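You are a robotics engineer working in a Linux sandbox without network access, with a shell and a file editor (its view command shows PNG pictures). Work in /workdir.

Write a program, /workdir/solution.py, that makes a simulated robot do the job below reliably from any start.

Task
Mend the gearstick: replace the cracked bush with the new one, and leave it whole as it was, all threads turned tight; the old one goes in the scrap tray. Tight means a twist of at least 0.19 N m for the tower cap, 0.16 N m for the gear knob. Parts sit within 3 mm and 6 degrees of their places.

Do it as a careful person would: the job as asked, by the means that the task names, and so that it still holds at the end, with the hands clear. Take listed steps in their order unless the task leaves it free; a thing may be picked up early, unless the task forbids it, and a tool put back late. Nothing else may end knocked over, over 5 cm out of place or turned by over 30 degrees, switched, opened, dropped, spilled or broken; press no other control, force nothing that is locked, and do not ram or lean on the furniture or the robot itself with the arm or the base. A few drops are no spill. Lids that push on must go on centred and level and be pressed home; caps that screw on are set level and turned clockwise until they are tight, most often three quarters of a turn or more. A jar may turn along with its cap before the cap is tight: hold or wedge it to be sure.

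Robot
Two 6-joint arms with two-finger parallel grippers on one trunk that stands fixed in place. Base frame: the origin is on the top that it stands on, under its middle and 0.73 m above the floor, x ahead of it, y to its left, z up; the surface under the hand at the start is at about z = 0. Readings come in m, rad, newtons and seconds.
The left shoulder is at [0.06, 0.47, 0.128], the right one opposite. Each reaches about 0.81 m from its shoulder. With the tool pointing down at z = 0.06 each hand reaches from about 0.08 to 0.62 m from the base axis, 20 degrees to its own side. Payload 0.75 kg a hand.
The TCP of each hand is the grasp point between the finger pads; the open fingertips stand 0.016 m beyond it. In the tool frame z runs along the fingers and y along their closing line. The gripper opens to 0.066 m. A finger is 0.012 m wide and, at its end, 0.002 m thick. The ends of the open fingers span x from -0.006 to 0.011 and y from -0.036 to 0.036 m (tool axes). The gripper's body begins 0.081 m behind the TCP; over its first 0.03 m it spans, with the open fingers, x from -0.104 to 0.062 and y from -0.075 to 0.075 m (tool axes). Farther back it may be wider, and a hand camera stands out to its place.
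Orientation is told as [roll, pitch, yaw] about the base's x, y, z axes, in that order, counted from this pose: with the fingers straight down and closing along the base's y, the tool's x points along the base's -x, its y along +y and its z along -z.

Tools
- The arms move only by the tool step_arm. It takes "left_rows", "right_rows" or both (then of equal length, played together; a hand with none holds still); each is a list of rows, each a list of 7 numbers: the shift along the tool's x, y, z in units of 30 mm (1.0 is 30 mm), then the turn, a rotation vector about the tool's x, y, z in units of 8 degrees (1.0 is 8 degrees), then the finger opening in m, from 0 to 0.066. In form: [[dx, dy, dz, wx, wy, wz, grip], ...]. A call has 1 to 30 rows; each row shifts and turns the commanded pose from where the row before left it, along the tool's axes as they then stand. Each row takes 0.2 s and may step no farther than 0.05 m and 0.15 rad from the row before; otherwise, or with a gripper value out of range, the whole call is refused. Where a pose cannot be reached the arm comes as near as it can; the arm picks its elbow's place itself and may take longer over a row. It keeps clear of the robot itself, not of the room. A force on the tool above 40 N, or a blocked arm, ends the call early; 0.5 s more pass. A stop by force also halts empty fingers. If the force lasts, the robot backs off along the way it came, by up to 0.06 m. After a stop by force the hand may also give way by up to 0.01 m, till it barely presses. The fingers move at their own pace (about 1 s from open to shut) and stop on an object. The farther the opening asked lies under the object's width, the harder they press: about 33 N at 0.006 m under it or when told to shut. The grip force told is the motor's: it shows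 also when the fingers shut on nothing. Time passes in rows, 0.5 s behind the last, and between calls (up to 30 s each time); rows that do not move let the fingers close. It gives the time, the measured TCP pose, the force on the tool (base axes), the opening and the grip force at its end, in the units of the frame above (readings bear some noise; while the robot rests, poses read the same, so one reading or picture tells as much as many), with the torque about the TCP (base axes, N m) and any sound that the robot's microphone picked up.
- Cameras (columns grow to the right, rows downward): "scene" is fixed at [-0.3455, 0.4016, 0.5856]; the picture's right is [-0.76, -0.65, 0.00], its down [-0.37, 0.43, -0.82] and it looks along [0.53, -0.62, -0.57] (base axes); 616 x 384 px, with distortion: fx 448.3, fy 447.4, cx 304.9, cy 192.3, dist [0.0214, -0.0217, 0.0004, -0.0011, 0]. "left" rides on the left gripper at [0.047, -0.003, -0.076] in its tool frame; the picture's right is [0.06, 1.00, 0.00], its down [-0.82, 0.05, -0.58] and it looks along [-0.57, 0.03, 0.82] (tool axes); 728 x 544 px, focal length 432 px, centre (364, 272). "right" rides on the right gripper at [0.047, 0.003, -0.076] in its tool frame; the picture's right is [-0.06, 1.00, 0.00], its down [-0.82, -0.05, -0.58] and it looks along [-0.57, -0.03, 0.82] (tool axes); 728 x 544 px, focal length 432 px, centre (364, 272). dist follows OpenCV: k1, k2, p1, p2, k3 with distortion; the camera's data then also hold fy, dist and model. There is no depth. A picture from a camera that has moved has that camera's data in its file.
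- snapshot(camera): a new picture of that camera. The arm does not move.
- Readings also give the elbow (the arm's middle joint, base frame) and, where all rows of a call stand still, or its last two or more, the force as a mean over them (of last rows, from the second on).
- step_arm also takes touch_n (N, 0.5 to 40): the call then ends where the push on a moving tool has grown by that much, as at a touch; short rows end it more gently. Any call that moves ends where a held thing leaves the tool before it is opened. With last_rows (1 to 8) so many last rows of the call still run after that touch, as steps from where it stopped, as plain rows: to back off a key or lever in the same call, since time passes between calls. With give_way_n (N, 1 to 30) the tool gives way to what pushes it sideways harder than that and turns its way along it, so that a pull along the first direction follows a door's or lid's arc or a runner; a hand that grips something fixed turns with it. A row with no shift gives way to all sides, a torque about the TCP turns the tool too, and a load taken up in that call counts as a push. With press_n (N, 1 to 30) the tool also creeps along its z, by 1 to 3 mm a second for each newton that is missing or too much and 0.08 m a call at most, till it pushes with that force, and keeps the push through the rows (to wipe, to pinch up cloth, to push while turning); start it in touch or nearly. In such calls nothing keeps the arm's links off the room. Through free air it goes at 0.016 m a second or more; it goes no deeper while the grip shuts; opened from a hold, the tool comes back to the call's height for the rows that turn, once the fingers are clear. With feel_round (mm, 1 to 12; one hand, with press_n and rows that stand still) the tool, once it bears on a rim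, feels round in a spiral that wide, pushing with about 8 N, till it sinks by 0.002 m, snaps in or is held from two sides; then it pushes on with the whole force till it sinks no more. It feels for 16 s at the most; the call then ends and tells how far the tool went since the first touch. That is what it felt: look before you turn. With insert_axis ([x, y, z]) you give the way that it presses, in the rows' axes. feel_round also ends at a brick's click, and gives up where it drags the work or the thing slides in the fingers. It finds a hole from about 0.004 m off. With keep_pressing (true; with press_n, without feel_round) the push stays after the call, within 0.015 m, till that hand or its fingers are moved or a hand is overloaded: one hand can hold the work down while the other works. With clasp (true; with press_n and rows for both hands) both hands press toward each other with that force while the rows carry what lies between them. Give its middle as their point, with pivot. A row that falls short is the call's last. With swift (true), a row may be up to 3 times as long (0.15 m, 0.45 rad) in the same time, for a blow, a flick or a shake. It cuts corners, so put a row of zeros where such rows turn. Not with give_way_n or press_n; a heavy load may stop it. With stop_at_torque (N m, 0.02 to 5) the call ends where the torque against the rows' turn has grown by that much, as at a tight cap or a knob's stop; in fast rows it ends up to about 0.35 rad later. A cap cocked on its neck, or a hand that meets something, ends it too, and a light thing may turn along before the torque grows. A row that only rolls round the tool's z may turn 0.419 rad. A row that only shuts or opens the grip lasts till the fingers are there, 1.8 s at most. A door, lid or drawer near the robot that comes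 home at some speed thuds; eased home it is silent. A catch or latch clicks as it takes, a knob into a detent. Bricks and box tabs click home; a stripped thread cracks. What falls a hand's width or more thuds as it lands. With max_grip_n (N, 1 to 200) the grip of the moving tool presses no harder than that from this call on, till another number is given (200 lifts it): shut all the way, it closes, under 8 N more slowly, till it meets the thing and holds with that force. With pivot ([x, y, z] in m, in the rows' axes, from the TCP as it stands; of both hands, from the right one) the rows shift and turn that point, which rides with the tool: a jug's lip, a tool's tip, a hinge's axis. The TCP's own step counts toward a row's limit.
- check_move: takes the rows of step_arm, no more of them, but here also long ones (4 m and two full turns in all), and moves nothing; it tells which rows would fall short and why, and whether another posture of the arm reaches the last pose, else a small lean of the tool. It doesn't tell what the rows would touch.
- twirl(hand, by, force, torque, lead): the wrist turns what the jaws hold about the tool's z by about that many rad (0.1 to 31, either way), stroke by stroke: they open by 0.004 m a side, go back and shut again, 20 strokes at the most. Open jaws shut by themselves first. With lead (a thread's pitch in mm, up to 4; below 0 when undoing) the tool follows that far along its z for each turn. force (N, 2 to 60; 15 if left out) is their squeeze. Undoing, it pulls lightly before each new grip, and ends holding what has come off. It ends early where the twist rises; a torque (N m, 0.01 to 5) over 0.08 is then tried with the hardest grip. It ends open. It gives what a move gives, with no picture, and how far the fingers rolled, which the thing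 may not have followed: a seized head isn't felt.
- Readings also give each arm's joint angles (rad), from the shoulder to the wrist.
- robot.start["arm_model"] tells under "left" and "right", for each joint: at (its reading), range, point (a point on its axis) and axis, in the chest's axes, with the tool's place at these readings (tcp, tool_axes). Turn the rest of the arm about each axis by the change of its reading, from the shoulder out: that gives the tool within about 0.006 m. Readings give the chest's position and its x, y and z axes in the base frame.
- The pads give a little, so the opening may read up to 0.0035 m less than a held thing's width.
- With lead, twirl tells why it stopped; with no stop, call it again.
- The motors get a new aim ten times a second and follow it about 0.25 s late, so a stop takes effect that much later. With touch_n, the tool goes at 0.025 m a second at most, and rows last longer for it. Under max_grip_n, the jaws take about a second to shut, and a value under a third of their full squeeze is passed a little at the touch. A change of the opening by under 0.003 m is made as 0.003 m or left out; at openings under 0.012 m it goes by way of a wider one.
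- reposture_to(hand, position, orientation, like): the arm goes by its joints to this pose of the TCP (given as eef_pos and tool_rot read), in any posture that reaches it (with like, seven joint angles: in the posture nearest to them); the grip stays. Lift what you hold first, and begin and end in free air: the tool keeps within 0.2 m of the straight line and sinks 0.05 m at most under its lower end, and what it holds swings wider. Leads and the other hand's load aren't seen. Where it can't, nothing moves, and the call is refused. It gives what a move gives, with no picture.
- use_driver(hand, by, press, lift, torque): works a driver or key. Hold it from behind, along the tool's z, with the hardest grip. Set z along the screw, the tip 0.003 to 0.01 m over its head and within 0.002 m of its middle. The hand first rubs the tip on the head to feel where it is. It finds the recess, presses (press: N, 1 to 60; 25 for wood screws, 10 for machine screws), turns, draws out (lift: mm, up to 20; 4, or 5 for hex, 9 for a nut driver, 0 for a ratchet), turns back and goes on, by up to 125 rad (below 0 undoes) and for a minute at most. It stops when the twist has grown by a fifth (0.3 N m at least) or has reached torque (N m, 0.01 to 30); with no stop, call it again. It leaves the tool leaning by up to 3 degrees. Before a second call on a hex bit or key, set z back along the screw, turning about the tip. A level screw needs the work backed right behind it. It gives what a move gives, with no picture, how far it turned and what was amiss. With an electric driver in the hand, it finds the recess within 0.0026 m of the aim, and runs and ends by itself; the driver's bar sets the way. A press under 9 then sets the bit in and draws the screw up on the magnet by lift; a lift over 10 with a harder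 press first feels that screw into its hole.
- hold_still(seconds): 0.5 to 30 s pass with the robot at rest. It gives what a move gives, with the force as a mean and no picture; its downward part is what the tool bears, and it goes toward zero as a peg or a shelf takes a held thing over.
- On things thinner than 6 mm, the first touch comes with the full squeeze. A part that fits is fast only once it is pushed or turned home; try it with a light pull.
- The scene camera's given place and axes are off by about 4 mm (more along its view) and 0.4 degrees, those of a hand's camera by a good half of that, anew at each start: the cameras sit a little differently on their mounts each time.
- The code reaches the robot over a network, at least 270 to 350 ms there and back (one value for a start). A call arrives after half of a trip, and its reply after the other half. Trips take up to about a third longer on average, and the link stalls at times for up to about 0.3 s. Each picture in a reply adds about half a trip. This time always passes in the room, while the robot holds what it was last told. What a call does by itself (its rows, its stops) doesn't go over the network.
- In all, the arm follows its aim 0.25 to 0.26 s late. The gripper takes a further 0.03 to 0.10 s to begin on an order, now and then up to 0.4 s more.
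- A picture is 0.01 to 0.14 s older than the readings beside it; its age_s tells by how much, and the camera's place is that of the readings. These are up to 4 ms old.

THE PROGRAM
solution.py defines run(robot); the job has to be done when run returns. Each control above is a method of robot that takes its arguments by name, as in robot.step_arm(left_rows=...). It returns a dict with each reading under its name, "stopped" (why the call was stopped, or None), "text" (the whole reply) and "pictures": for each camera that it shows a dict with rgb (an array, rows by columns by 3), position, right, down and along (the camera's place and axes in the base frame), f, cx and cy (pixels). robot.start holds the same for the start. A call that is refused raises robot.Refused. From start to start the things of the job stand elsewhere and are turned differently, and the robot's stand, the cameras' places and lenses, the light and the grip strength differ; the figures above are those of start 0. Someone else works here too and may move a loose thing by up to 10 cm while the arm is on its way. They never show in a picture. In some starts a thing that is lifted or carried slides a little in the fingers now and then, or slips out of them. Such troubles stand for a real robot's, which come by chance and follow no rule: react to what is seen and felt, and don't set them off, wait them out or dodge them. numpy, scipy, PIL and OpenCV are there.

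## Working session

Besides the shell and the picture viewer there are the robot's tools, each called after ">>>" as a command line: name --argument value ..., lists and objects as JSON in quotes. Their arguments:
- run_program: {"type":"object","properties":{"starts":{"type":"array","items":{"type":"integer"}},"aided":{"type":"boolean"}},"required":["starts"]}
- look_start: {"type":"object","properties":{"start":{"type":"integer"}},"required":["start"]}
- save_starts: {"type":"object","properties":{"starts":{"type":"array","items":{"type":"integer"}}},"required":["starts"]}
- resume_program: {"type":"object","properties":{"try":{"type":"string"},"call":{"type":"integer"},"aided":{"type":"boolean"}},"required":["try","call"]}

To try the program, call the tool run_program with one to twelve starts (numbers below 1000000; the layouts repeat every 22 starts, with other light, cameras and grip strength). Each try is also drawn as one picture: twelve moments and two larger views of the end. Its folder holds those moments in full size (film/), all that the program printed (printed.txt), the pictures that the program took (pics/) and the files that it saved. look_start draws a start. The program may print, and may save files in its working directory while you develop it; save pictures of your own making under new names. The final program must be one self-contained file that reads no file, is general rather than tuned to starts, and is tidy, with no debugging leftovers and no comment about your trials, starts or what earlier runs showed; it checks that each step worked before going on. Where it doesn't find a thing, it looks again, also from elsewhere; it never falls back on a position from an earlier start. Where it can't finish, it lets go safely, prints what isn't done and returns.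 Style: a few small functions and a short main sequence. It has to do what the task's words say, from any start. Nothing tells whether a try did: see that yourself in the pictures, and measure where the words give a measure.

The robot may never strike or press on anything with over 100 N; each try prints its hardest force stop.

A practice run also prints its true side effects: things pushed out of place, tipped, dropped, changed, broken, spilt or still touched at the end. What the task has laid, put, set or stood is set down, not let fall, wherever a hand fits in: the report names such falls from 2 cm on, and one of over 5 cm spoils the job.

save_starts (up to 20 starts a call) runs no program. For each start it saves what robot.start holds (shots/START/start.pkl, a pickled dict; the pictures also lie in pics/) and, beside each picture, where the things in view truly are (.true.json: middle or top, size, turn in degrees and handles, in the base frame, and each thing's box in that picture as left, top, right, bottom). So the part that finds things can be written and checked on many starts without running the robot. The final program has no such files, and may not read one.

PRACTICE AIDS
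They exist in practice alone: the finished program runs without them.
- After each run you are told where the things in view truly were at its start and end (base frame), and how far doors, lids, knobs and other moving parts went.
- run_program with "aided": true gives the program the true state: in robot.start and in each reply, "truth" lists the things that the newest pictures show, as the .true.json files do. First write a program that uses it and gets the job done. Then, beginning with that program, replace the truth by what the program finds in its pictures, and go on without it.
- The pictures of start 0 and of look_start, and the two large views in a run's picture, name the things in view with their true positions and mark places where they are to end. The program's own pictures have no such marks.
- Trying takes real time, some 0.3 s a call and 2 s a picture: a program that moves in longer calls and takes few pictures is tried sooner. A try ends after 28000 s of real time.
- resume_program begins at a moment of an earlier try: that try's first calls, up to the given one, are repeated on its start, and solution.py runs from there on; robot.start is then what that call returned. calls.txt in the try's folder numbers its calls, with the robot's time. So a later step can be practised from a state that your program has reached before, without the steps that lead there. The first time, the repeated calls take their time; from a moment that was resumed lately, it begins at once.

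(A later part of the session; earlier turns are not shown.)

```bash
cd /workdir; ls; ls dev; wc -l dev/sol.py; sed -n 1,330p dev/sol.py
```

```text
__pycache__
dev
pics
runs
shots
solution.py
start0
sum.py
L
R
S
V
arm.py
ba.py
base.py
col.py
dbg.py
ed.py
ex1.py
ex2.py
ex3.py
ex4.py
exh.py
fd.pkl
fing.py
jm.py
kin.py
lay.py
look1.py
mk
model8.py
mont.py
plate1.py
plate2.py
plate3.py
plot.py
pr.sh
rv.py
sol.py
sol_v032.py
t1.py
t10.py
t11.py
t12.py
t13.py
t2.py
t3.py
t4.py
t5.py
t6.py
t7.py
t8.py
t9.py
vis.py
1057 dev/sol.py
"""Mend the gearstick: take it apart, scrap the cracked bush, fit the new one and build it up again.

Things are found by their colour and measured by fitting their outlines to the edges in a hand camera's
picture. Such fits also tell each hand how far its own readings are off. Shapes are written in millimetres,
all other lengths in metres.
"""
from collections import namedtuple
from contextlib import suppress
from dataclasses import dataclass, replace
from itertools import product

import cv2
import numpy as np
from numpy.linalg import inv, norm
from scipy.spatial.transform import Rotation


class Mishap(Exception):
    """A step did not work out."""


# ---------------------------------------------------------------- geometry

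X, Y, Z = np.eye(3)


def turn(vector):
    return Rotation.from_rotvec(vector).as_matrix()


def rotvec(R):
    return Rotation.from_matrix(R).as_rotvec()


def pose(R=np.eye(3), p=(0, 0, 0)):
    T = np.eye(4)
    T[:3, :3], T[:3, 3] = R, p
    return T


def moved(T, shift):
    return pose(T[:3, :3], T[:3, 3] + shift)


def at_height(T, z):
    return moved(T, Z * (z - T[2, 3]))


def apply(T, points):
    return points @ T[:3, :3].T + T[:3, 3]


def heading(vector):
    return np.arctan2(vector[1], vector[0])


def wrap(angle):
    return (angle + np.pi) % (2 * np.pi) - np.pi


def pointing_down(yaw, lean=0.0):
    """Orientation of a tool that points down and then leans about its closing line."""
    return turn(Z * yaw) @ np.diag([-1.0, 1, -1]) @ turn(Y * lean)


def tilt_of(hold):
    """How far the tool has to lean for a part with this pose in tool axes to be upright."""
    return np.arctan2(hold[0, 2], -hold[2, 2])


# ---------------------------------------------------------------- what the things look like

Shape = namedtuple('Shape', 'solids tops bottoms')      # convex bodies; flat faces seen from above; from below


def lathe(*profile):
    """Points of a round body with these (height, radius) pairs."""
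    a = np.linspace(0, 2 * np.pi, 48, endpoint=False)
    return np.vstack([np.c_[r * np.cos(a), r * np.sin(a), np.full_like(a, z)] for z, r in profile]) / 1000


def block(x, y, *heights):
    return np.array(list(product((-x, x), (-y, y), heights))) / 1000


def turned(solids, tops=(), bottoms=()):
    return Shape([lathe(*s) for s in solids], [lathe(t) for t in tops], [lathe(b) for b in bottoms])


def raised(shape, z, floor):
    """The shape lifted by z, less what is sunk below floor."""
    return Shape(*([np.maximum(body + Z * z, (-1, -1, floor)) for body in group] for group in shape))


# Colours: bounds on log(red / green), log(blue / green) and log(green), each less that of the table's mat.
MAT = (-0.07, -0.08, -1.4), (0.06, 0.08, 1.0)
WOOD = (0.2, -0.6, -1.4), (0.48, -0.08, 1.0)
PALE = (0.06, -0.05, -0.6), (0.21, 0.17, 2.0)
BLACK = (0.06, -0.05, -4.0), (0.25, 0.2, -0.45)
RED = (0.5, -0.3, -4.0), (3.0, 0.3, 1.0)
NAVY = (-0.2, 0.14, -2.0), (0.04, 0.38, 0.6)
BLUE = (-1.5, 0.4, -4.0), (-0.1, 2.0, 1.0)


@dataclass(frozen=True, eq=False)
class Part:
    name: str
    colour: tuple
    shape: Shape            # about its middle, z up
    seat: float             # height of its middle on the gearstick
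    width: float
    grip: float             # the TCP is this far above its middle when it is held
    squeeze: float          # N
    pitch: float = 0.0      # of its thread
    thread: float = 0.0     # how far it rises on the thread
    lying: float = np.pi / 2    # its tilt when it has fallen over
    bulk: float = 0.0       # how far above its middle the middle of its outline is


BUSH = turned([[(-10, 15), (-9.3, 15.5), (9.6, 15.5), (10, 14.7)]], [(9.7, 15.3), (10, 5.55)], [(-10, 15), (-10, 13.3)])
OLD_BUSH = Part('cracked bush', WOOD, BUSH, 0.064, 0.031, 0.018, 20)
NEW_BUSH = Part('new bush', PALE, BUSH, 0.064, 0.031, 0.016, 20)
SPRING = Part('spring', BLUE, turned([[(-8, 7.8), (-7, 8.8), (7, 8.8), (8, 7.8)]], [(7, 6)], [(-7, 6)]),
              0.082, 0.018, 0.011, 12)
CAP = Part('tower cap', PALE, turned([[(-22.5, 26.4), (13.6, 26.4), (17, 25.3)], [(17, 12), (22, 12)]],
                                     [(17, 25.3), (22, 12), (22, 6.6)], [(-22.5, 26.4), (-22.5, 22)]),
           0.077, 0.053, 0.010, 25, pitch=0.002, thread=0.007)
GAITER = Part('gaiter', BLACK, turned([[(-19, 21.7), (-12, 21.7)], [(-12, 16), (-4.8, 20), (-0.6, 14.2)],
                                       [(-0.6, 14.2), (3.4, 16.4), (7.2, 10.4)], [(7.2, 10.4), (10.7, 12.7), (13.7, 7.9)],
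                                       [(13.7, 7.9), (18.6, 7.9)]], [(18.6, 5.3)], [(-19, 21.7), (-19, 11.6)]),
              0.113, 0.044, -0.001, 8, lying=2.0, bulk=-0.005)
KNOB = Part('gear knob', RED, turned([[(-19, 12.5), (-12.5, 13.5)], [(-12.5, 13.5), (-5.5, 16.5), (1.4, 18.7),
                                       (5.4, 19), (13, 16), (16.7, 10.5), (18.3, 3)]], [(13, 16)], [(-19, 12.5)]),
            0.171, 0.038, 0.010, 25, pitch=0.00125, thread=0.008, lying=1.4)
STACK = [NEW_BUSH, SPRING, CAP, GAITER, KNOB]

TOWER_TOP, LEVER_TIP = 0.062, 0.160
LEVER = turned([[(62, 5), (149, 5)], [(149, 3.9), (160, 3.9)]], [(160, 3.2)])
BASE = [turned([[(22, 21.7), (61.5, 21.7)]], [(61.5, 21.7)]), Shape([block(30.7, 43.9, 12, 22.5)], [], []),
        Shape([block(55, 75, 0, 12.5)], [block(54.6, 74.6, 12.5)], [])]

# A finger's sharp corners, then the rest of it (tool axes, y from its pad), and the body of the gripper.
FINGER = np.array([(-23.86, 6.09, -46), (-1.69, -0.15, 14.46), (7.02, -0.08, 14.54), (8.12, 2.09, 14.21),
                   (15.76, 18.21, -23.33), (25, 60, -40), (-35, 60, -50), (-35, 8, -62)]) / 1000
GRIPPER = np.mgrid[-0.104:0.07:18j, -0.075:0.075:16j, -0.16:-0.07:7j].reshape(3, -1).T


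def fingers(opening, corners=FINGER):
    return [(corners + Y * opening / 2) * (1, side, 1) for side in (1, -1)]


def below(part):
    """The parts that go on the lever before this one."""
    return STACK[:STACK.index(part)] if part in STACK else []


def lowest(part, T):
    return apply(T, np.vstack(part.shape.solids))[:, 2].min()


def top_of(part):
    return part.seat + np.vstack(part.shape.solids)[:, 2].max()


def lever_above(z):
    return raised(LEVER, 0, z)


def gearstick(parts):
    """Shapes of the gearstick with these parts on it, from the top down."""
    shapes = [raised(part.shape, part.seat, TOWER_TOP) for part in reversed(parts)] + BASE
    first = int(KNOB in parts)
    shapes.insert(first, lever_above(np.vstack(shapes[first].solids)[:, 2].max()))
    return shapes


# ---------------------------------------------------------------- seeing

CELL = 0.004
TABLE = np.mgrid[-0.1:0.46:CELL, -0.48:0.48:CELL].transpose(1, 2, 0)
UPENDED = pose(turn(X * np.pi))
FIXED = 1e-5            # the doubt about what a fit is not to change


def tones_of(rgb):
    r, g, b = cv2.split(np.log(cv2.GaussianBlur(rgb.astype(np.float32), (0, 0), 1.2) + 6))
    return np.dstack([r - g, b - g, g])


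def mat_tone(rgb):
    tones = tones_of(rgb)
    greenish = (tones[..., :2] < -0.01).all(2) & (tones[..., 2] > 3.8)
    if greenish.mean() < 0.03:
        raise Mishap('the table is not in view')
    return np.median(tones[greenish], 0)


class View:
    """A picture and the place that it was taken from."""

    def __init__(self, picture, camera, mat):
        self.focal, self.centre = picture['f'], np.array([picture['cx'], picture['cy']]) - 0.5
        self.camera, self.tones = camera, tones_of(picture['rgb']) - mat
        self.image = cv2.GaussianBlur(np.sqrt(picture['rgb'].astype(np.float32)), (0, 0), 0.7)
        self.hidden = np.zeros(self.image.shape[:2], np.uint8)

    def project(self, points):
        points = (points - self.camera[:3, 3]) @ self.camera[:3, :3]
        return np.float32(points[..., :2] / np.maximum(points[..., 2:], 0.005) * self.focal + self.centre)

    def point_at(self, pixel, z):
        ray = self.camera[:3, :3] @ np.r_[pixel - self.centre, self.focal]
        return self.camera[:3, 3] + ray * (z - self.camera[2, 3]) / ray[2]

    def silhouette(self, solids, T, grow=0):
        mask = np.zeros_like(self.hidden)
        for body in solids:
            cv2.fillConvexPoly(mask, np.int32(cv2.convexHull(self.project(apply(T, body))) * 8), 1, shift=3)
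        return cv2.dilate(mask, None, iterations=grow)

    def mask(self, colour):
        return cv2.inRange(self.tones, *colour) & 1 - self.hidden

    def from_above(self, colour, z):
        """Which cells of the table show this colour at height z."""
        pixels = self.project(np.dstack([TABLE, np.full(TABLE.shape[:2], z)]))
        return cv2.remap(self.mask(colour), pixels, None, cv2.INTER_NEAREST)

    def is_plain(self, face, T):
        """Whether what is seen of a flat face is evenly bright."""
        seen = cv2.erode(self.silhouette([face], T), None, iterations=2) > self.hidden
        return seen.any() and np.ptp(np.percentile(self.tones[seen, 2], (15, 85))) < 0.6

    def rim(self, body, hidden):
        """Visible points along a convex body's outline, each with its outward normal in the picture."""
        corners = cv2.convexHull(self.project(body), returnPoints=False)[:, 0]
        hull = body[np.r_[corners, corners[0]]]
        sides = np.diff(self.project(hull), axis=0)
        length = np.r_[0, np.cumsum(norm(sides, axis=1))]
        along = np.arange(1.5, min(length[-1], 5000), 3)
        points = np.stack([np.interp(along, length, c) for c in hull.T], 1)
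        normals = sides[np.searchsorted(length, along) - 1] @ [[0, -1], [1, 0]]
        u, v = np.round(self.project(points)).astype(int).T
        seen = (u > 3) & (v > 3) & (u < hidden.shape[1] - 4) & (v < hidden.shape[0] - 4)
        seen[seen] = hidden[v[seen], u[seen]] == 0
        return np.c_[points, normals / norm(normals, axis=1)[:, None]][seen]

    def outline(self, shapes, T):
        """Visible edge points and normals of shapes of which each hides the later ones."""
        edges, hidden, eye = [], self.hidden, apply(inv(T), self.camera[:3, 3])
        for solids, tops, bottoms in shapes:
            mask = self.silhouette(solids, T)
            inside = cv2.erode(mask, None, iterations=2)
            faces = [f for f in tops if f[0, 2] < eye[2]] + [f for f in bottoms if f[0, 2] > eye[2]]
            edges += [self.rim(apply(T, body), hidden | inside) for body in solids]
            edges += [self.rim(apply(T, face), hidden | 1 - inside) for face in faces]
            hidden = hidden | cv2.dilate(mask, None, iterations=2)
        return np.hsplit(np.vstack(edges), [3])

    def nearest_edges(self, pixels, normals, reach):
        """How many pixels along each normal a clear edge lies, and how strong it is."""
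        t = np.arange(-reach - 1, reach + 1.1, 0.5)
        lines = pixels[:, None] + t[:, None] * normals[:, None]
        beside = (normals @ [[0, 1], [-1, 0]])[:, None]
        colours = np.mean([cv2.remap(self.image, np.float32(lines + k * beside), None, cv2.INTER_LINEAR,
                                     borderMode=cv2.BORDER_REPLICATE) for k in (-1.5, 0, 1.5)], 0)
        slope, t = norm(colours[:, 2:] - colours[:, :-2], axis=2), t[2:-2]
        a, b, c = slope[:, :-2], slope[:, 1:-1], slope[:, 2:]
        merit = np.minimum(b, 1.5) * (b >= a) * (b >= c) * np.exp(-(t / reach) ** 2)
        best = np.arange(len(b)), merit.argmax(1)
        fraction = (a - c)[best] / np.minimum((a + c - 2 * b)[best], -1e-6) / 4
        return t[best[1]] + np.clip(fraction, -0.25, 0.25), b[best] * (merit[best] > 0)

    def fit_from(self, shapes, guess, doubt, reaches):
        T, stiffness = guess, np.diag(1 / np.square(doubt))
        for reach in reaches:
            points, normals = self.outline(shapes, T)
            if len(points) < 15:
                return guess, 0.0
            pixels = self.project(points)
            offset, strength = self.nearest_edges(pixels, normals, reach)
            pull = np.stack([((self.project(points + 1e-3 * e) - pixels) * normals).sum(1) for e in (X, Y, Z)], 1)
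            J = 1e3 * np.c_[pull, np.cross(points - T[:3, 3], pull)]
            back, x = np.r_[guess[:3, 3] - T[:3, 3], rotvec(guess[:3, :3] @ T[:3, :3].T)], np.zeros(6)
            for scale in np.array([2, 1, 0.6, 0.4, 0.3, 0.25]) * reach:
                weight = np.minimum(strength, 1) / (1 + ((offset - J @ x) / scale) ** 2) ** 2 * 4 / reach ** 2
                x = np.linalg.solve(J.T * weight @ J + stiffness, J.T * weight @ offset + stiffness @ back)
            T = pose(turn(x[3:]) @ T[:3, :3], T[:3, 3] + x[:3])
        return T, np.mean((abs(offset - J @ x) < 1) * np.minimum(strength / 0.5, 1))

    def fit(self, shapes, guesses, doubt, reaches=(16, 12, 9, 6, 4, 3, 2, 2)):
        """The pose that best lays the shapes' outlines on edges, and the share of them that then lies on one.

        doubt tells how far a guess may be off: along x, y and z, then about them.
        """
        return max((self.fit_from(shapes, guess, doubt, reaches) for guess in guesses), key=lambda f: f[1])

    def fit_part(self, part, guesses, doubt, unlikely=()):
        """The pose of a part, or None, and how well its outline and colour match.

        What comes of an unlikely guess, either way round, counts only if it is clearly better.
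        """
        T, score = self.fit([part.shape], guesses, doubt)
        if unlikely:
            other, _ = self.fit([part.shape], unlikely, doubt)
            ends = around(other, 0.002) + around(other @ UPENDED, 0.002) + around(T @ UPENDED, 0.002)
            other, rival = self.fit([part.shape], ends, doubt)
            T, score = (other, rival) if rival > 1.12 * score else (T, score)
        if part is SPRING and apply(inv(T), self.camera[:3, 3])[2] < 0:     # either end of it may be the top
            T = T @ UPENDED
        area = self.silhouette(part.shape.solids, T) > self.hidden
        coloured = (area & self.mask(part.colour)).sum() / max(area.sum(), 1)
        return (T, score * coloured) if score > (0.45 if coloured > 0.35 else 0.8) else (None, 0.0)


def around(T, step, axes=(X, Y)):
    """Guesses on a small grid about a pose."""
    return [moved(T, step * np.dot(k, axes)) for k in product((0, -1, 1), repeat=len(axes))]


def find_plate(view):
    """Rough pose of the gearstick's plate, or None."""
    evidence = 1.0 * view.from_above(NAVY, 0.012) - view.from_above(MAT, 0.012) - view.from_above(WOOD, 0.012)
    grid, found = np.mgrid[-30:31, -30:31].transpose(1, 2, 0) * CELL, []
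    for yaw in np.radians(np.arange(0, 180, 4)):
        outside = (abs(grid @ turn(Z * yaw)[:2, :2]) - (0.055, 0.075)).max(2)
        kernel = 2.0 * (outside < 0) - (outside < 0.02)
        match = cv2.filter2D(evidence, -1, kernel / abs(kernel).sum(), borderType=cv2.BORDER_CONSTANT)
        found.append((match.max(), yaw, *TABLE.reshape(-1, 2)[match.argmax()]))
    score, yaw, x, y = max(found)
```

```bash
cd /workdir; sed -n 330,720p dev/sol.py
```

```text
    score, yaw, x, y = max(found)
    return pose(turn(Z * yaw), (x, y, 0)) if score > 0.35 else None


def make_out(view, part, pixel):
    """Fit a part at this pixel: standing, or else upside down, aslant or lying, on the table or the board."""
    turns = [np.eye(3), turn(X * np.pi)]
    turns += [turn(Z * k * np.pi / 6) @ turn(X * tilt) for k in range(12) for tilt in (0.45, part.lying)]
    stances = [pose(R, view.point_at(pixel, floor - lowest(part, pose(R)) + R[2, 2] * part.bulk) - R[:, 2] * part.bulk)
               for R in turns for floor in (0.001, 0.01)]
    standing = around(stances[0], 0.004) + around(stances[1], 0.004)
    return view.fit_part(part, standing, (0.01, 0.01, 0.005, 0.2, 0.2, 0.2), stances[2:])


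def find_part(view, part, gear):
    """Pose of a part that lies about in full view, or None."""
    view.hidden |= view.silhouette([lathe((20, 27), (100, 27), (160, 6)), *BASE[1].solids], gear)
    margin = cv2.distanceTransform(np.pad(1 - view.hidden, 1), cv2.DIST_L2, 5)
    mask = cv2.morphologyEx(view.mask(part.colour), cv2.MORPH_OPEN, np.ones((3, 3)))
    _, _, stats, centres = cv2.connectedComponentsWithStats(mask)
    found = [(None, 0.36)]
    for area, centre in zip(stats[1:, cv2.CC_STAT_AREA], centres[1:]):
        middle = view.point_at(centre, 0.004 + part.width / 2)
        distance = norm(middle - view.camera[:3, 3])
        radius = part.width / 2 * view.focal / distance
        in_view = margin[int(centre[1]), int(centre[0])] > 0.8 * radius and distance < 0.55
        on_table = -0.06 < middle[0] < 0.42 and abs(middle[1]) < 0.42 and norm(middle[:2]) > 0.07
        if in_view and on_table and 0.25 < area / (np.pi * radius ** 2) < 2.5:
            found.append(make_out(view, part, centre))
    return max(found, key=lambda f: f[1])[0]


def room_in(cells):
    """For each of these cells of the table, how far they reach all round it."""
    return cv2.distanceTransform(cv2.medianBlur(cells, 3), cv2.DIST_L2, 5) * CELL


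def reddest(view):
    """The middle of the biggest red patch on the right of the table, and the room there."""
    red = cv2.morphologyEx(view.from_above(RED, 0.035), cv2.MORPH_CLOSE, np.ones((11, 11)))
    room = room_in(red) * (TABLE[..., 0] < 0.33) * (TABLE[..., 1] < -0.05)
    return np.r_[TABLE[room > room.max() - 0.003].mean(0), 0], room.max()


def free_spot(view, hand):
    """The roomiest level place for a part within easy reach, or None."""
    room = np.maximum(room_in(view.from_above(MAT, 0)), room_in(view.from_above(WOOD, 0.009)))
    x, y = TABLE[..., 0], TABLE[..., 1] * hand.sign
    lever, trunk, shoulder = (norm(TABLE - p[:2], axis=2) for p in (hand.gear[:, 3], np.zeros(2), hand.pivots[0]))
    allowed = (0.05 < x) & (x < 0.3) & (y > 0.04) & (lever > 0.12) & (trunk > 0.15) & (shoulder > 0.25)
    merit = allowed * (np.minimum(room, 0.052) - 0.02 * lever)
    return np.r_[TABLE.reshape(-1, 2)[merit.argmax()], 0] if merit.max() > 0.028 else None


# ---------------------------------------------------------------- moving

OPEN, EMPTY = 0.066, 0.011      # the widest opening; under the other the fingers hold no part
CARRY = 0.22            # height of the TCP at which the hand and its load clear the gearstick
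STROKE = 2.85           # how far the wrist rolls either way
MAX_LEAN = 0.65         # how far the hand may lean next to the table
ELBOW_ROOM = 0.525      # how far to the left the wall lets an elbow go
LINK, WRIST = 0.303, 0.2    # lengths of upper arm and forearm, and from the wrist to the TCP
STIFFNESS = 1300        # N per metre that the command lies beyond a touch
JOINTS = [0, 1, 3, 4, 5, 6]
DEAD_BAND = np.array([3, 9, 4.5, 1, 0.5, 3]) / 1000     # how far friction makes each joint trail its command


def clearance(points, posts):
    """How far points stay from upright posts, each a place, a radius and a height; more than 2 cm doesn't count."""
    return min([0.02] + [np.maximum(norm(points[:, :2] - p[:2], axis=1) - r, points[:, 2] - z).min()
                         for p, r, z in posts])


class Hand:
    """One arm. Its poses are corrected by what its camera has seen of the gearstick."""

    def __init__(self, robot, side, parked):
        self.robot, self.side, self.sign = robot, side, 1 if side == 'left' else -1
        self.parked = parked        # where loose parts were last seen or put
        model = robot.start['arm_model'][side]
        self.zeros, self.axes = np.array(model['at'])[JOINTS], np.array(model['axis'])[JOINTS]
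        self.pivots = np.array(model['point'])[JOINTS] + robot.start['chest position']
        self.skew, self.sag, self.trail = np.eye(3), 0.0, np.zeros(6)
        self.opening, self.load, self.hold = OPEN, None, None       # the part held, and its pose in tool axes
        self.gear = self.mat = self.spot = self.other = None
        self.read(robot.start)
        picture = robot.start['pictures'][side]
        axes = Rotation.from_matrix(np.transpose([picture[k] for k in ('right', 'down', 'along')])).as_matrix()
        self.mount = inv(self.tool) @ pose(axes, picture['position'])

    def read(self, reply):
        self.angles = np.array(reply[self.side + '_joint angles'])[JOINTS]
        R = Rotation.from_euler('xyz', reply[self.side + '_tool_rot']).as_matrix() @ pointing_down(0)
        self.reading = pose(R, reply[self.side + '_eef_pos'])
        self.width = reply[self.side + '_width']
        self.push, self.twist = reply[self.side + '_ft_force'][2], reply[self.side + '_moment'][2]

    @property
    def tool(self):
        swing = turn(self.axes[0] * self.angles[0])
        return pose(swing @ self.skew @ swing.T @ self.reading[:3, :3], self.reading[:3, 3] + Z * self.sag)

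    def set_gear(self, seen, yaw):
        """Correct the hand's pose so that the gearstick as seen stands level on the table, turned by yaw."""
        fix, swing, tcp = turn(Z * yaw) @ seen[:3, :3].T, turn(self.axes[0] * self.angles[0]), self.tool[:3, 3]
        foot = tcp + fix @ (seen[:3, 3] - tcp)
        self.skew, self.sag = swing.T @ fix @ swing @ self.skew, self.sag - foot[2]
        self.gear = pose(turn(Z * yaw), foot * (1, 1, 0))

    def look(self, in_tool_axes=False):
        picture = self.robot.snapshot(camera=self.side)['pictures'][self.side]
        if self.mat is None:
            self.mat = mat_tone(picture['rgb'])
        tool = pose() if in_tool_axes else self.tool
        view = View(picture, tool @ self.mount, self.mat)
        view.hidden = view.silhouette(fingers(self.width), tool, 3)
        if self.load and not in_tool_axes:
            view.hidden |= view.silhouette(self.load.shape.solids, tool @ self.hold, 6)
        return view

    def jacobian(self):
        T, columns = pose(), []
        for axis, pivot, angle in zip(self.axes, self.pivots, self.angles - self.zeros):
            w = T[:3, :3] @ axis
            columns.append(np.r_[np.cross(w, self.reading[:3, 3] - apply(T, pivot)), w])
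            T = T @ pose(turn(axis * angle), pivot) @ pose(p=-pivot)
        return np.transpose(columns)

    def error(self, target):
        tool = self.tool
        return np.r_[target[:3, 3] - tool[:3, 3], rotvec(target[:3, :3] @ tool[:3, :3].T)]

    def row(self, shift=(0, 0, 0), spin=(0, 0, 0)):
        return [*np.divide(shift, 0.03).tolist(), *(np.degrees(spin) / 8).tolist(), self.opening]

    def play(self, rows, **options):
        for first in range(0, len(rows), 30):
            reply = self.robot.step_arm(**{self.side + '_rows': rows[first:first + 30]}, **options)
            self.read(reply)
            if reply['stopped']:
                self.trail = np.zeros(6)
                raise Mishap(reply['stopped'])
            if self.load and self.width < EMPTY:
                raise Mishap(f'the {self.load.name} is not in the fingers')

    def shift(self, motion):
        """Shift and turn the command by six numbers in base axes."""
        step, spin = self.reading[:3, :3].T @ motion[:3], self.tool[:3, :3].T @ motion[3:]
        n = 1 + int(max(norm(step) / 0.03, norm(spin) / 0.13))
        self.play([self.row(turn(-spin * i / n) @ step / n, spin / n) for i in range(n)] + [self.row()])

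    def nudge(self, target):
        """One move to the target, with an allowance for the joints that have to reverse."""
        J, error, before = self.jacobian(), self.error(target), self.angles
        wanted = np.linalg.solve(J, error)
        trail = np.where(abs(wanted) > 0.002, np.sign(wanted) * DEAD_BAND, self.trail)
        self.shift(error + J @ (trail - self.trail))
        went = self.angles - before
        self.trail = np.where(abs(went) > 0.003, np.sign(went) * DEAD_BAND,
                              np.clip(trail + wanted - went, -DEAD_BAND, DEAD_BAND))

    def go(self, target, tolerance=0.001):
        for _ in range(6):
            self.nudge(target)
            error = self.error(target)
            if self.push > 22:
                self.ease(self.push)
                raise Mishap(f'the {self.side} hand has met something')
            if norm(error * (1, 1, 0.7, 0.06, 0.06, 0.02)) < 1.2 * tolerance:
                return
        if norm(error[:3]) > tolerance + 0.004:
            raise Mishap(f'the {self.side} hand did not get where it was sent')

    def slide(self, target, step=0.004):
        """Go straight up or down to the target in short steps; False if something holds the hand back."""
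        way, lag = np.sign(target[2, 3] - self.tool[2, 3]), 0.0
        while (left := way * (target[2, 3] - self.tool[2, 3])) > 0.002:
            z = self.tool[2, 3] + way * min(step, left + 0.001)
            self.nudge(at_height(target, z))
            lag = max(0.0, lag + way * (z - self.tool[2, 3]))
            if lag > 0.005 and -way * self.push > (11 if way > 0 else 8) or lag > 0.03:
                self.shift(np.r_[-Z * way * lag, 0, 0, 0])
                return False
        return True

    def touch_down(self, target):
        """Sink towards the target till the push on the hand rises; returns by how many newtons."""
        pushes = []
        while self.tool[2, 3] > target[2, 3] and len(pushes) < 30:
            self.nudge(at_height(target, self.tool[2, 3] - 0.003))
            pushes.append(self.push)
            if len(pushes) > 2 and self.push > np.median(pushes[:4]) + 5:
                return self.push - np.median(pushes[:4])
        raise Mishap(f'the {self.load.name} found nothing to rest on')

    def ease(self, push):
        """Take this much push off the command."""
        self.shift(np.r_[Z * push / STIFFNESS, 0, 0, 0])

    def roll(self, angle, pitch=0.0):
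        """Turn clockwise about the tool's axis, following a thread."""
        n = 1 + int(abs(angle) / 0.41)
        self.play([self.row(Z * pitch * angle / n / (2 * np.pi), Z * angle / n)] * n)

    def release(self, opening=OPEN):
        self.opening, self.load = min(opening, OPEN), None
        self.play([self.row()])

    def grasp(self, part, place, squeeze):
        place = inv(self.tool) @ place
        across = abs(place[1, 2]) < 0.5
        self.opening, self.load = 0.0, part
        self.hold = pose(pointing_down(0, -tilt_of(place)) if across else place[:3, :3], place[:3, 3] * (1, 0, 1))
        for _ in range(5):
            before = self.width
            self.play([self.row()], max_grip_n=squeeze)
            if before - 0.001 < self.width < part.width + 0.008:
                return

    def bearing(self, point):
        return heading(point - self.pivots[0])

    def over(self, point, z, wrist=0.0, back=0.0):
        """Pointing down at height z, this much short of a point as seen from the shoulder."""
        bearing = self.bearing(point)
        return at_height(pose(pointing_down(bearing + wrist), point - back * turn(Z * bearing) @ X), z)

    def wrist_at(self, T):
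        return wrap(heading(T[:3, 1]) - np.pi / 2 - self.bearing(T[:3, 3]))

    def elbow_y(self, T):
        reach = T[:3, 3] - WRIST * T[:3, 2] - self.pivots[1]
        slope = np.arctan2(reach[2], norm(reach[:2])) + np.arccos(min(norm(reach) / (2 * LINK), 1))
        return self.pivots[1, 1] + LINK * np.cos(slope) * np.sin(heading(reach))

    def aloft(self, T):
        """This pose raised to carrying height, and moved as far as needed to keep the elbow off the wall."""
        T = at_height(T, max(T[2, 3], CARRY))
        while self.elbow_y(T) > ELBOW_ROOM - 0.015:
            T = moved(T, -Y * 0.005)
        return T

    def route(self, target):
        """Poses on the way to the target: up, round without passing the wrist's stop, across."""
        tool = self.tool
        if norm(self.error(target) * (1, 1, 0, 0.1, 0.1, 0.1)) < 0.025:
            return []
        swing = self.wrist_at(target) - self.wrist_at(tool)
        halfway = pose(turn(Z * swing / 2) @ tool[:3, :3], (tool[:3, 3] + target[:3, 3]) / 2)
        far = abs(swing) > 2 or norm(self.error(target)[:2]) > 0.15
        return [self.aloft(T) for T in [tool] * int(tool[2, 3] < CARRY - 0.008) + [halfway] * int(far) + [target]]

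    def fly(self, target, tolerance):
        for T in self.route(target):
            self.go(T, 0.008)
        if norm(self.error(target)[:3]) > tolerance or norm(self.error(target)[3:]) > 0.05:
            self.go(target, tolerance)

    def rest(self):
        home = self.over(np.array([0.29, 0.33 * self.sign, 0]), 0.24)
        if norm(self.error(home)[:3]) > 0.04:
            self.fly(home, 0.02)

    def travel(self, target, tolerance=0.006):
        self.other.rest()
        self.fly(target, tolerance)

    def can_reach(self, target):
        poses = [self.tool] + self.route(target) + [target]
        steps = [inv(a) @ b for a, b in zip(poses, poses[1:])]
        rows = [self.row(T[:3, 3], rotvec(T[:3, :3])) for T in steps]
        return 'short' not in self.robot.check_move(**{self.side + '_rows': rows})['text']

    def choose(self, part, options):
        """Of these (merit, pose) pairs for a part near the table, a good pose that is in reach and has room."""
        stack = max([TOWER_TOP] + [top_of(other) for other in below(part)])
        fixed = [(self.gear[:3, 3], 0.005, LEVER_TIP), (self.gear[:3, 3], 0.027, stack), (np.zeros(3), 0.03, 1)]
        loose = [(p, other.width / 2, 0.055) for other, p in self.parked.items() if other is not part]
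        body, ranked = np.vstack([GRIPPER, *fingers(min(part.width + 0.03, OPEN), FINGER[:5])]), []
        for merit, T in options:
            way = T, T @ pose(p=-Z * 0.07), moved(T, Z * 0.05)
            points = np.vstack([apply(P, body) for P in way])
            room = min(clearance(points, fixed), ELBOW_ROOM - max(map(self.elbow_y, way)))
            if room > 0.003 and abs(self.wrist_at(T)) < STROKE:
                room = min(room, clearance(points, loose))
                ranked.append((200 * (merit - (room < 0)) + 300 * room - abs(self.wrist_at(T)), T))
        for _, T in sorted(ranked, key=lambda option: -option[0]):
            if self.can_reach(T):
                return T
        raise Mishap(f'the {self.side} hand has no room')


# ---------------------------------------------------------------- finding one's way

LOOKOUTS = [(0.16, 0.24, 0), (0.19, 0.19, -2.4), (0.19, 0.19, 1.6), (0.07, 0.21, 0)]      # x, y and wrist angle


def survey(hand):
    """Views that between them cover the hand's side of the table."""
    for x, y, wrist in LOOKOUTS:
        hand.travel(hand.over(np.array([x, y * hand.sign, 0]), 0.35, wrist * hand.sign), 0.015)
        yield hand.look()


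def calibrate_camera(hand):
    """Find where the camera sits from where it sees the fingers."""
    shape = Shape(fingers(OPEN, FINGER[:5]), [], [])
    for _ in survey(hand):
        view = hand.look(in_tool_axes=True)
        view.hidden[:] = 0
        T, score = view.fit([shape], around(pose(), 0.003), (0.002,) * 3 + (0.002,) * 3, (24, 16, 9, 6, 4, 3, 2, 2))
        if score > 0.35:
            hand.mount = inv(T) @ hand.mount
            return
    raise Mishap(f'the {hand.side} camera does not see the fingers')


def find_gearstick(hand, parts):
    for view in survey(hand):
        plate = find_plate(view)
        if plate is not None:
            leaning = [plate @ pose(turn([a, b, 0])) for a, b in product((0, -0.06, 0.06), repeat=2)]
            T, score = view.fit(gearstick(parts), leaning, (0.02,) * 3 + (0.1,) * 3)
            if score > 0.5:
                return hand.set_gear(T, heading(T[:3, 0]))
    raise Mishap('the gearstick is not to be seen')


def locate(hand, parts, tilt=FIXED, step=0.004):
    """Update the gearstick's place from a new view and return that; None if it is not where it was."""
    view = hand.look()
    T, score = view.fit(gearstick(parts), around(hand.gear, step), (0.005, 0.005, 0.002, tilt, tilt, 0.05))
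    if score < 0.45:
        return None
    tool = hand.tool
    hand.set_gear(T, heading(T[:3, 0]))
    view.camera = hand.tool @ inv(tool) @ view.camera
    return view


def inspect(hand, parts, back=0.06, **doubts):
    """A close view of the gearstick, which is searched for if need be."""
    for again in (hand.gear is None, True):
        if again:
            find_gearstick(hand, parts)
        hand.travel(hand.over(hand.gear[:3, 3], CARRY, back=back))
        view = locate(hand, parts, **doubts)
        if view:
            return view
    raise Mishap('the gearstick cannot be made out')


def calibrate(hand):
    """Find the hand's tilt from the upright gearstick, and its yaw from two views some way apart."""
    hand.release()
    calibrate_camera(hand)
    read, seen = [], []
    for back in (0.16, 0.03):
        inspect(hand, STACK, back, tilt=0.03, step=0.009)
        read.append(hand.tool[:3, 3])
        seen.append(apply(inv(hand.gear), hand.tool[:3, 3]))
    hand.set_gear(hand.gear, heading(read[1] - read[0]) - heading(seen[1] - seen[0]))


def height_on_lever(hand, part, expected):
    """How far above its seat the part is; None if it is not on the lever."""
    view = inspect(hand, below(part) + [part] * expected)
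    if part is not KNOB:
        view.hidden |= view.silhouette(lever_above(top_of(part)).solids, hand.gear, 2)
    guesses = [moved(hand.gear, Z * (part.seat + rise)) for rise in (0, 0.004, 0.008, 0.014)]
    T, match = view.fit_part(part, guesses, (0.0003, 0.0003, 0.004, 0.005, 0.005, FIXED))
    if match < 0.2 or T[2, 3] < part.seat - 0.004 or part is NEW_BUSH and not view.is_plain(part.shape.tops[0], T):
        return None
    return T[2, 3] - part.seat


def check_hold(hand):
    """Measure how the load sits in the fingers."""
    view, part = hand.look(in_tool_axes=True), hand.load
    if part is GAITER:
        squash = (1, np.clip((hand.width + 0.001) / part.width, 0.82, 1), 1)
        part = replace(part, shape=Shape(*([body * squash for body in group] for group in part.shape)))
    slid = [pose(turn(Y * angle) @ hand.hold[:3, :3], hand.hold[:3, 3] + Z * down)
            for angle, down in ((0.25, 0.003), (-0.25, 0.003), (0, 0.011))]
    T, _ = view.fit_part(part, around(hand.hold, 0.004, (X, Z)), (0.003, 0.0005, 0.003, 0.01, 0.05, 0.01),
                         [guess for start in slid for guess in around(start, 0.004, (X, Z))])
    if T is None:
        raise Mishap(f'the {hand.load.name} cannot be made out in the fingers')
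    hand.hold = T
```

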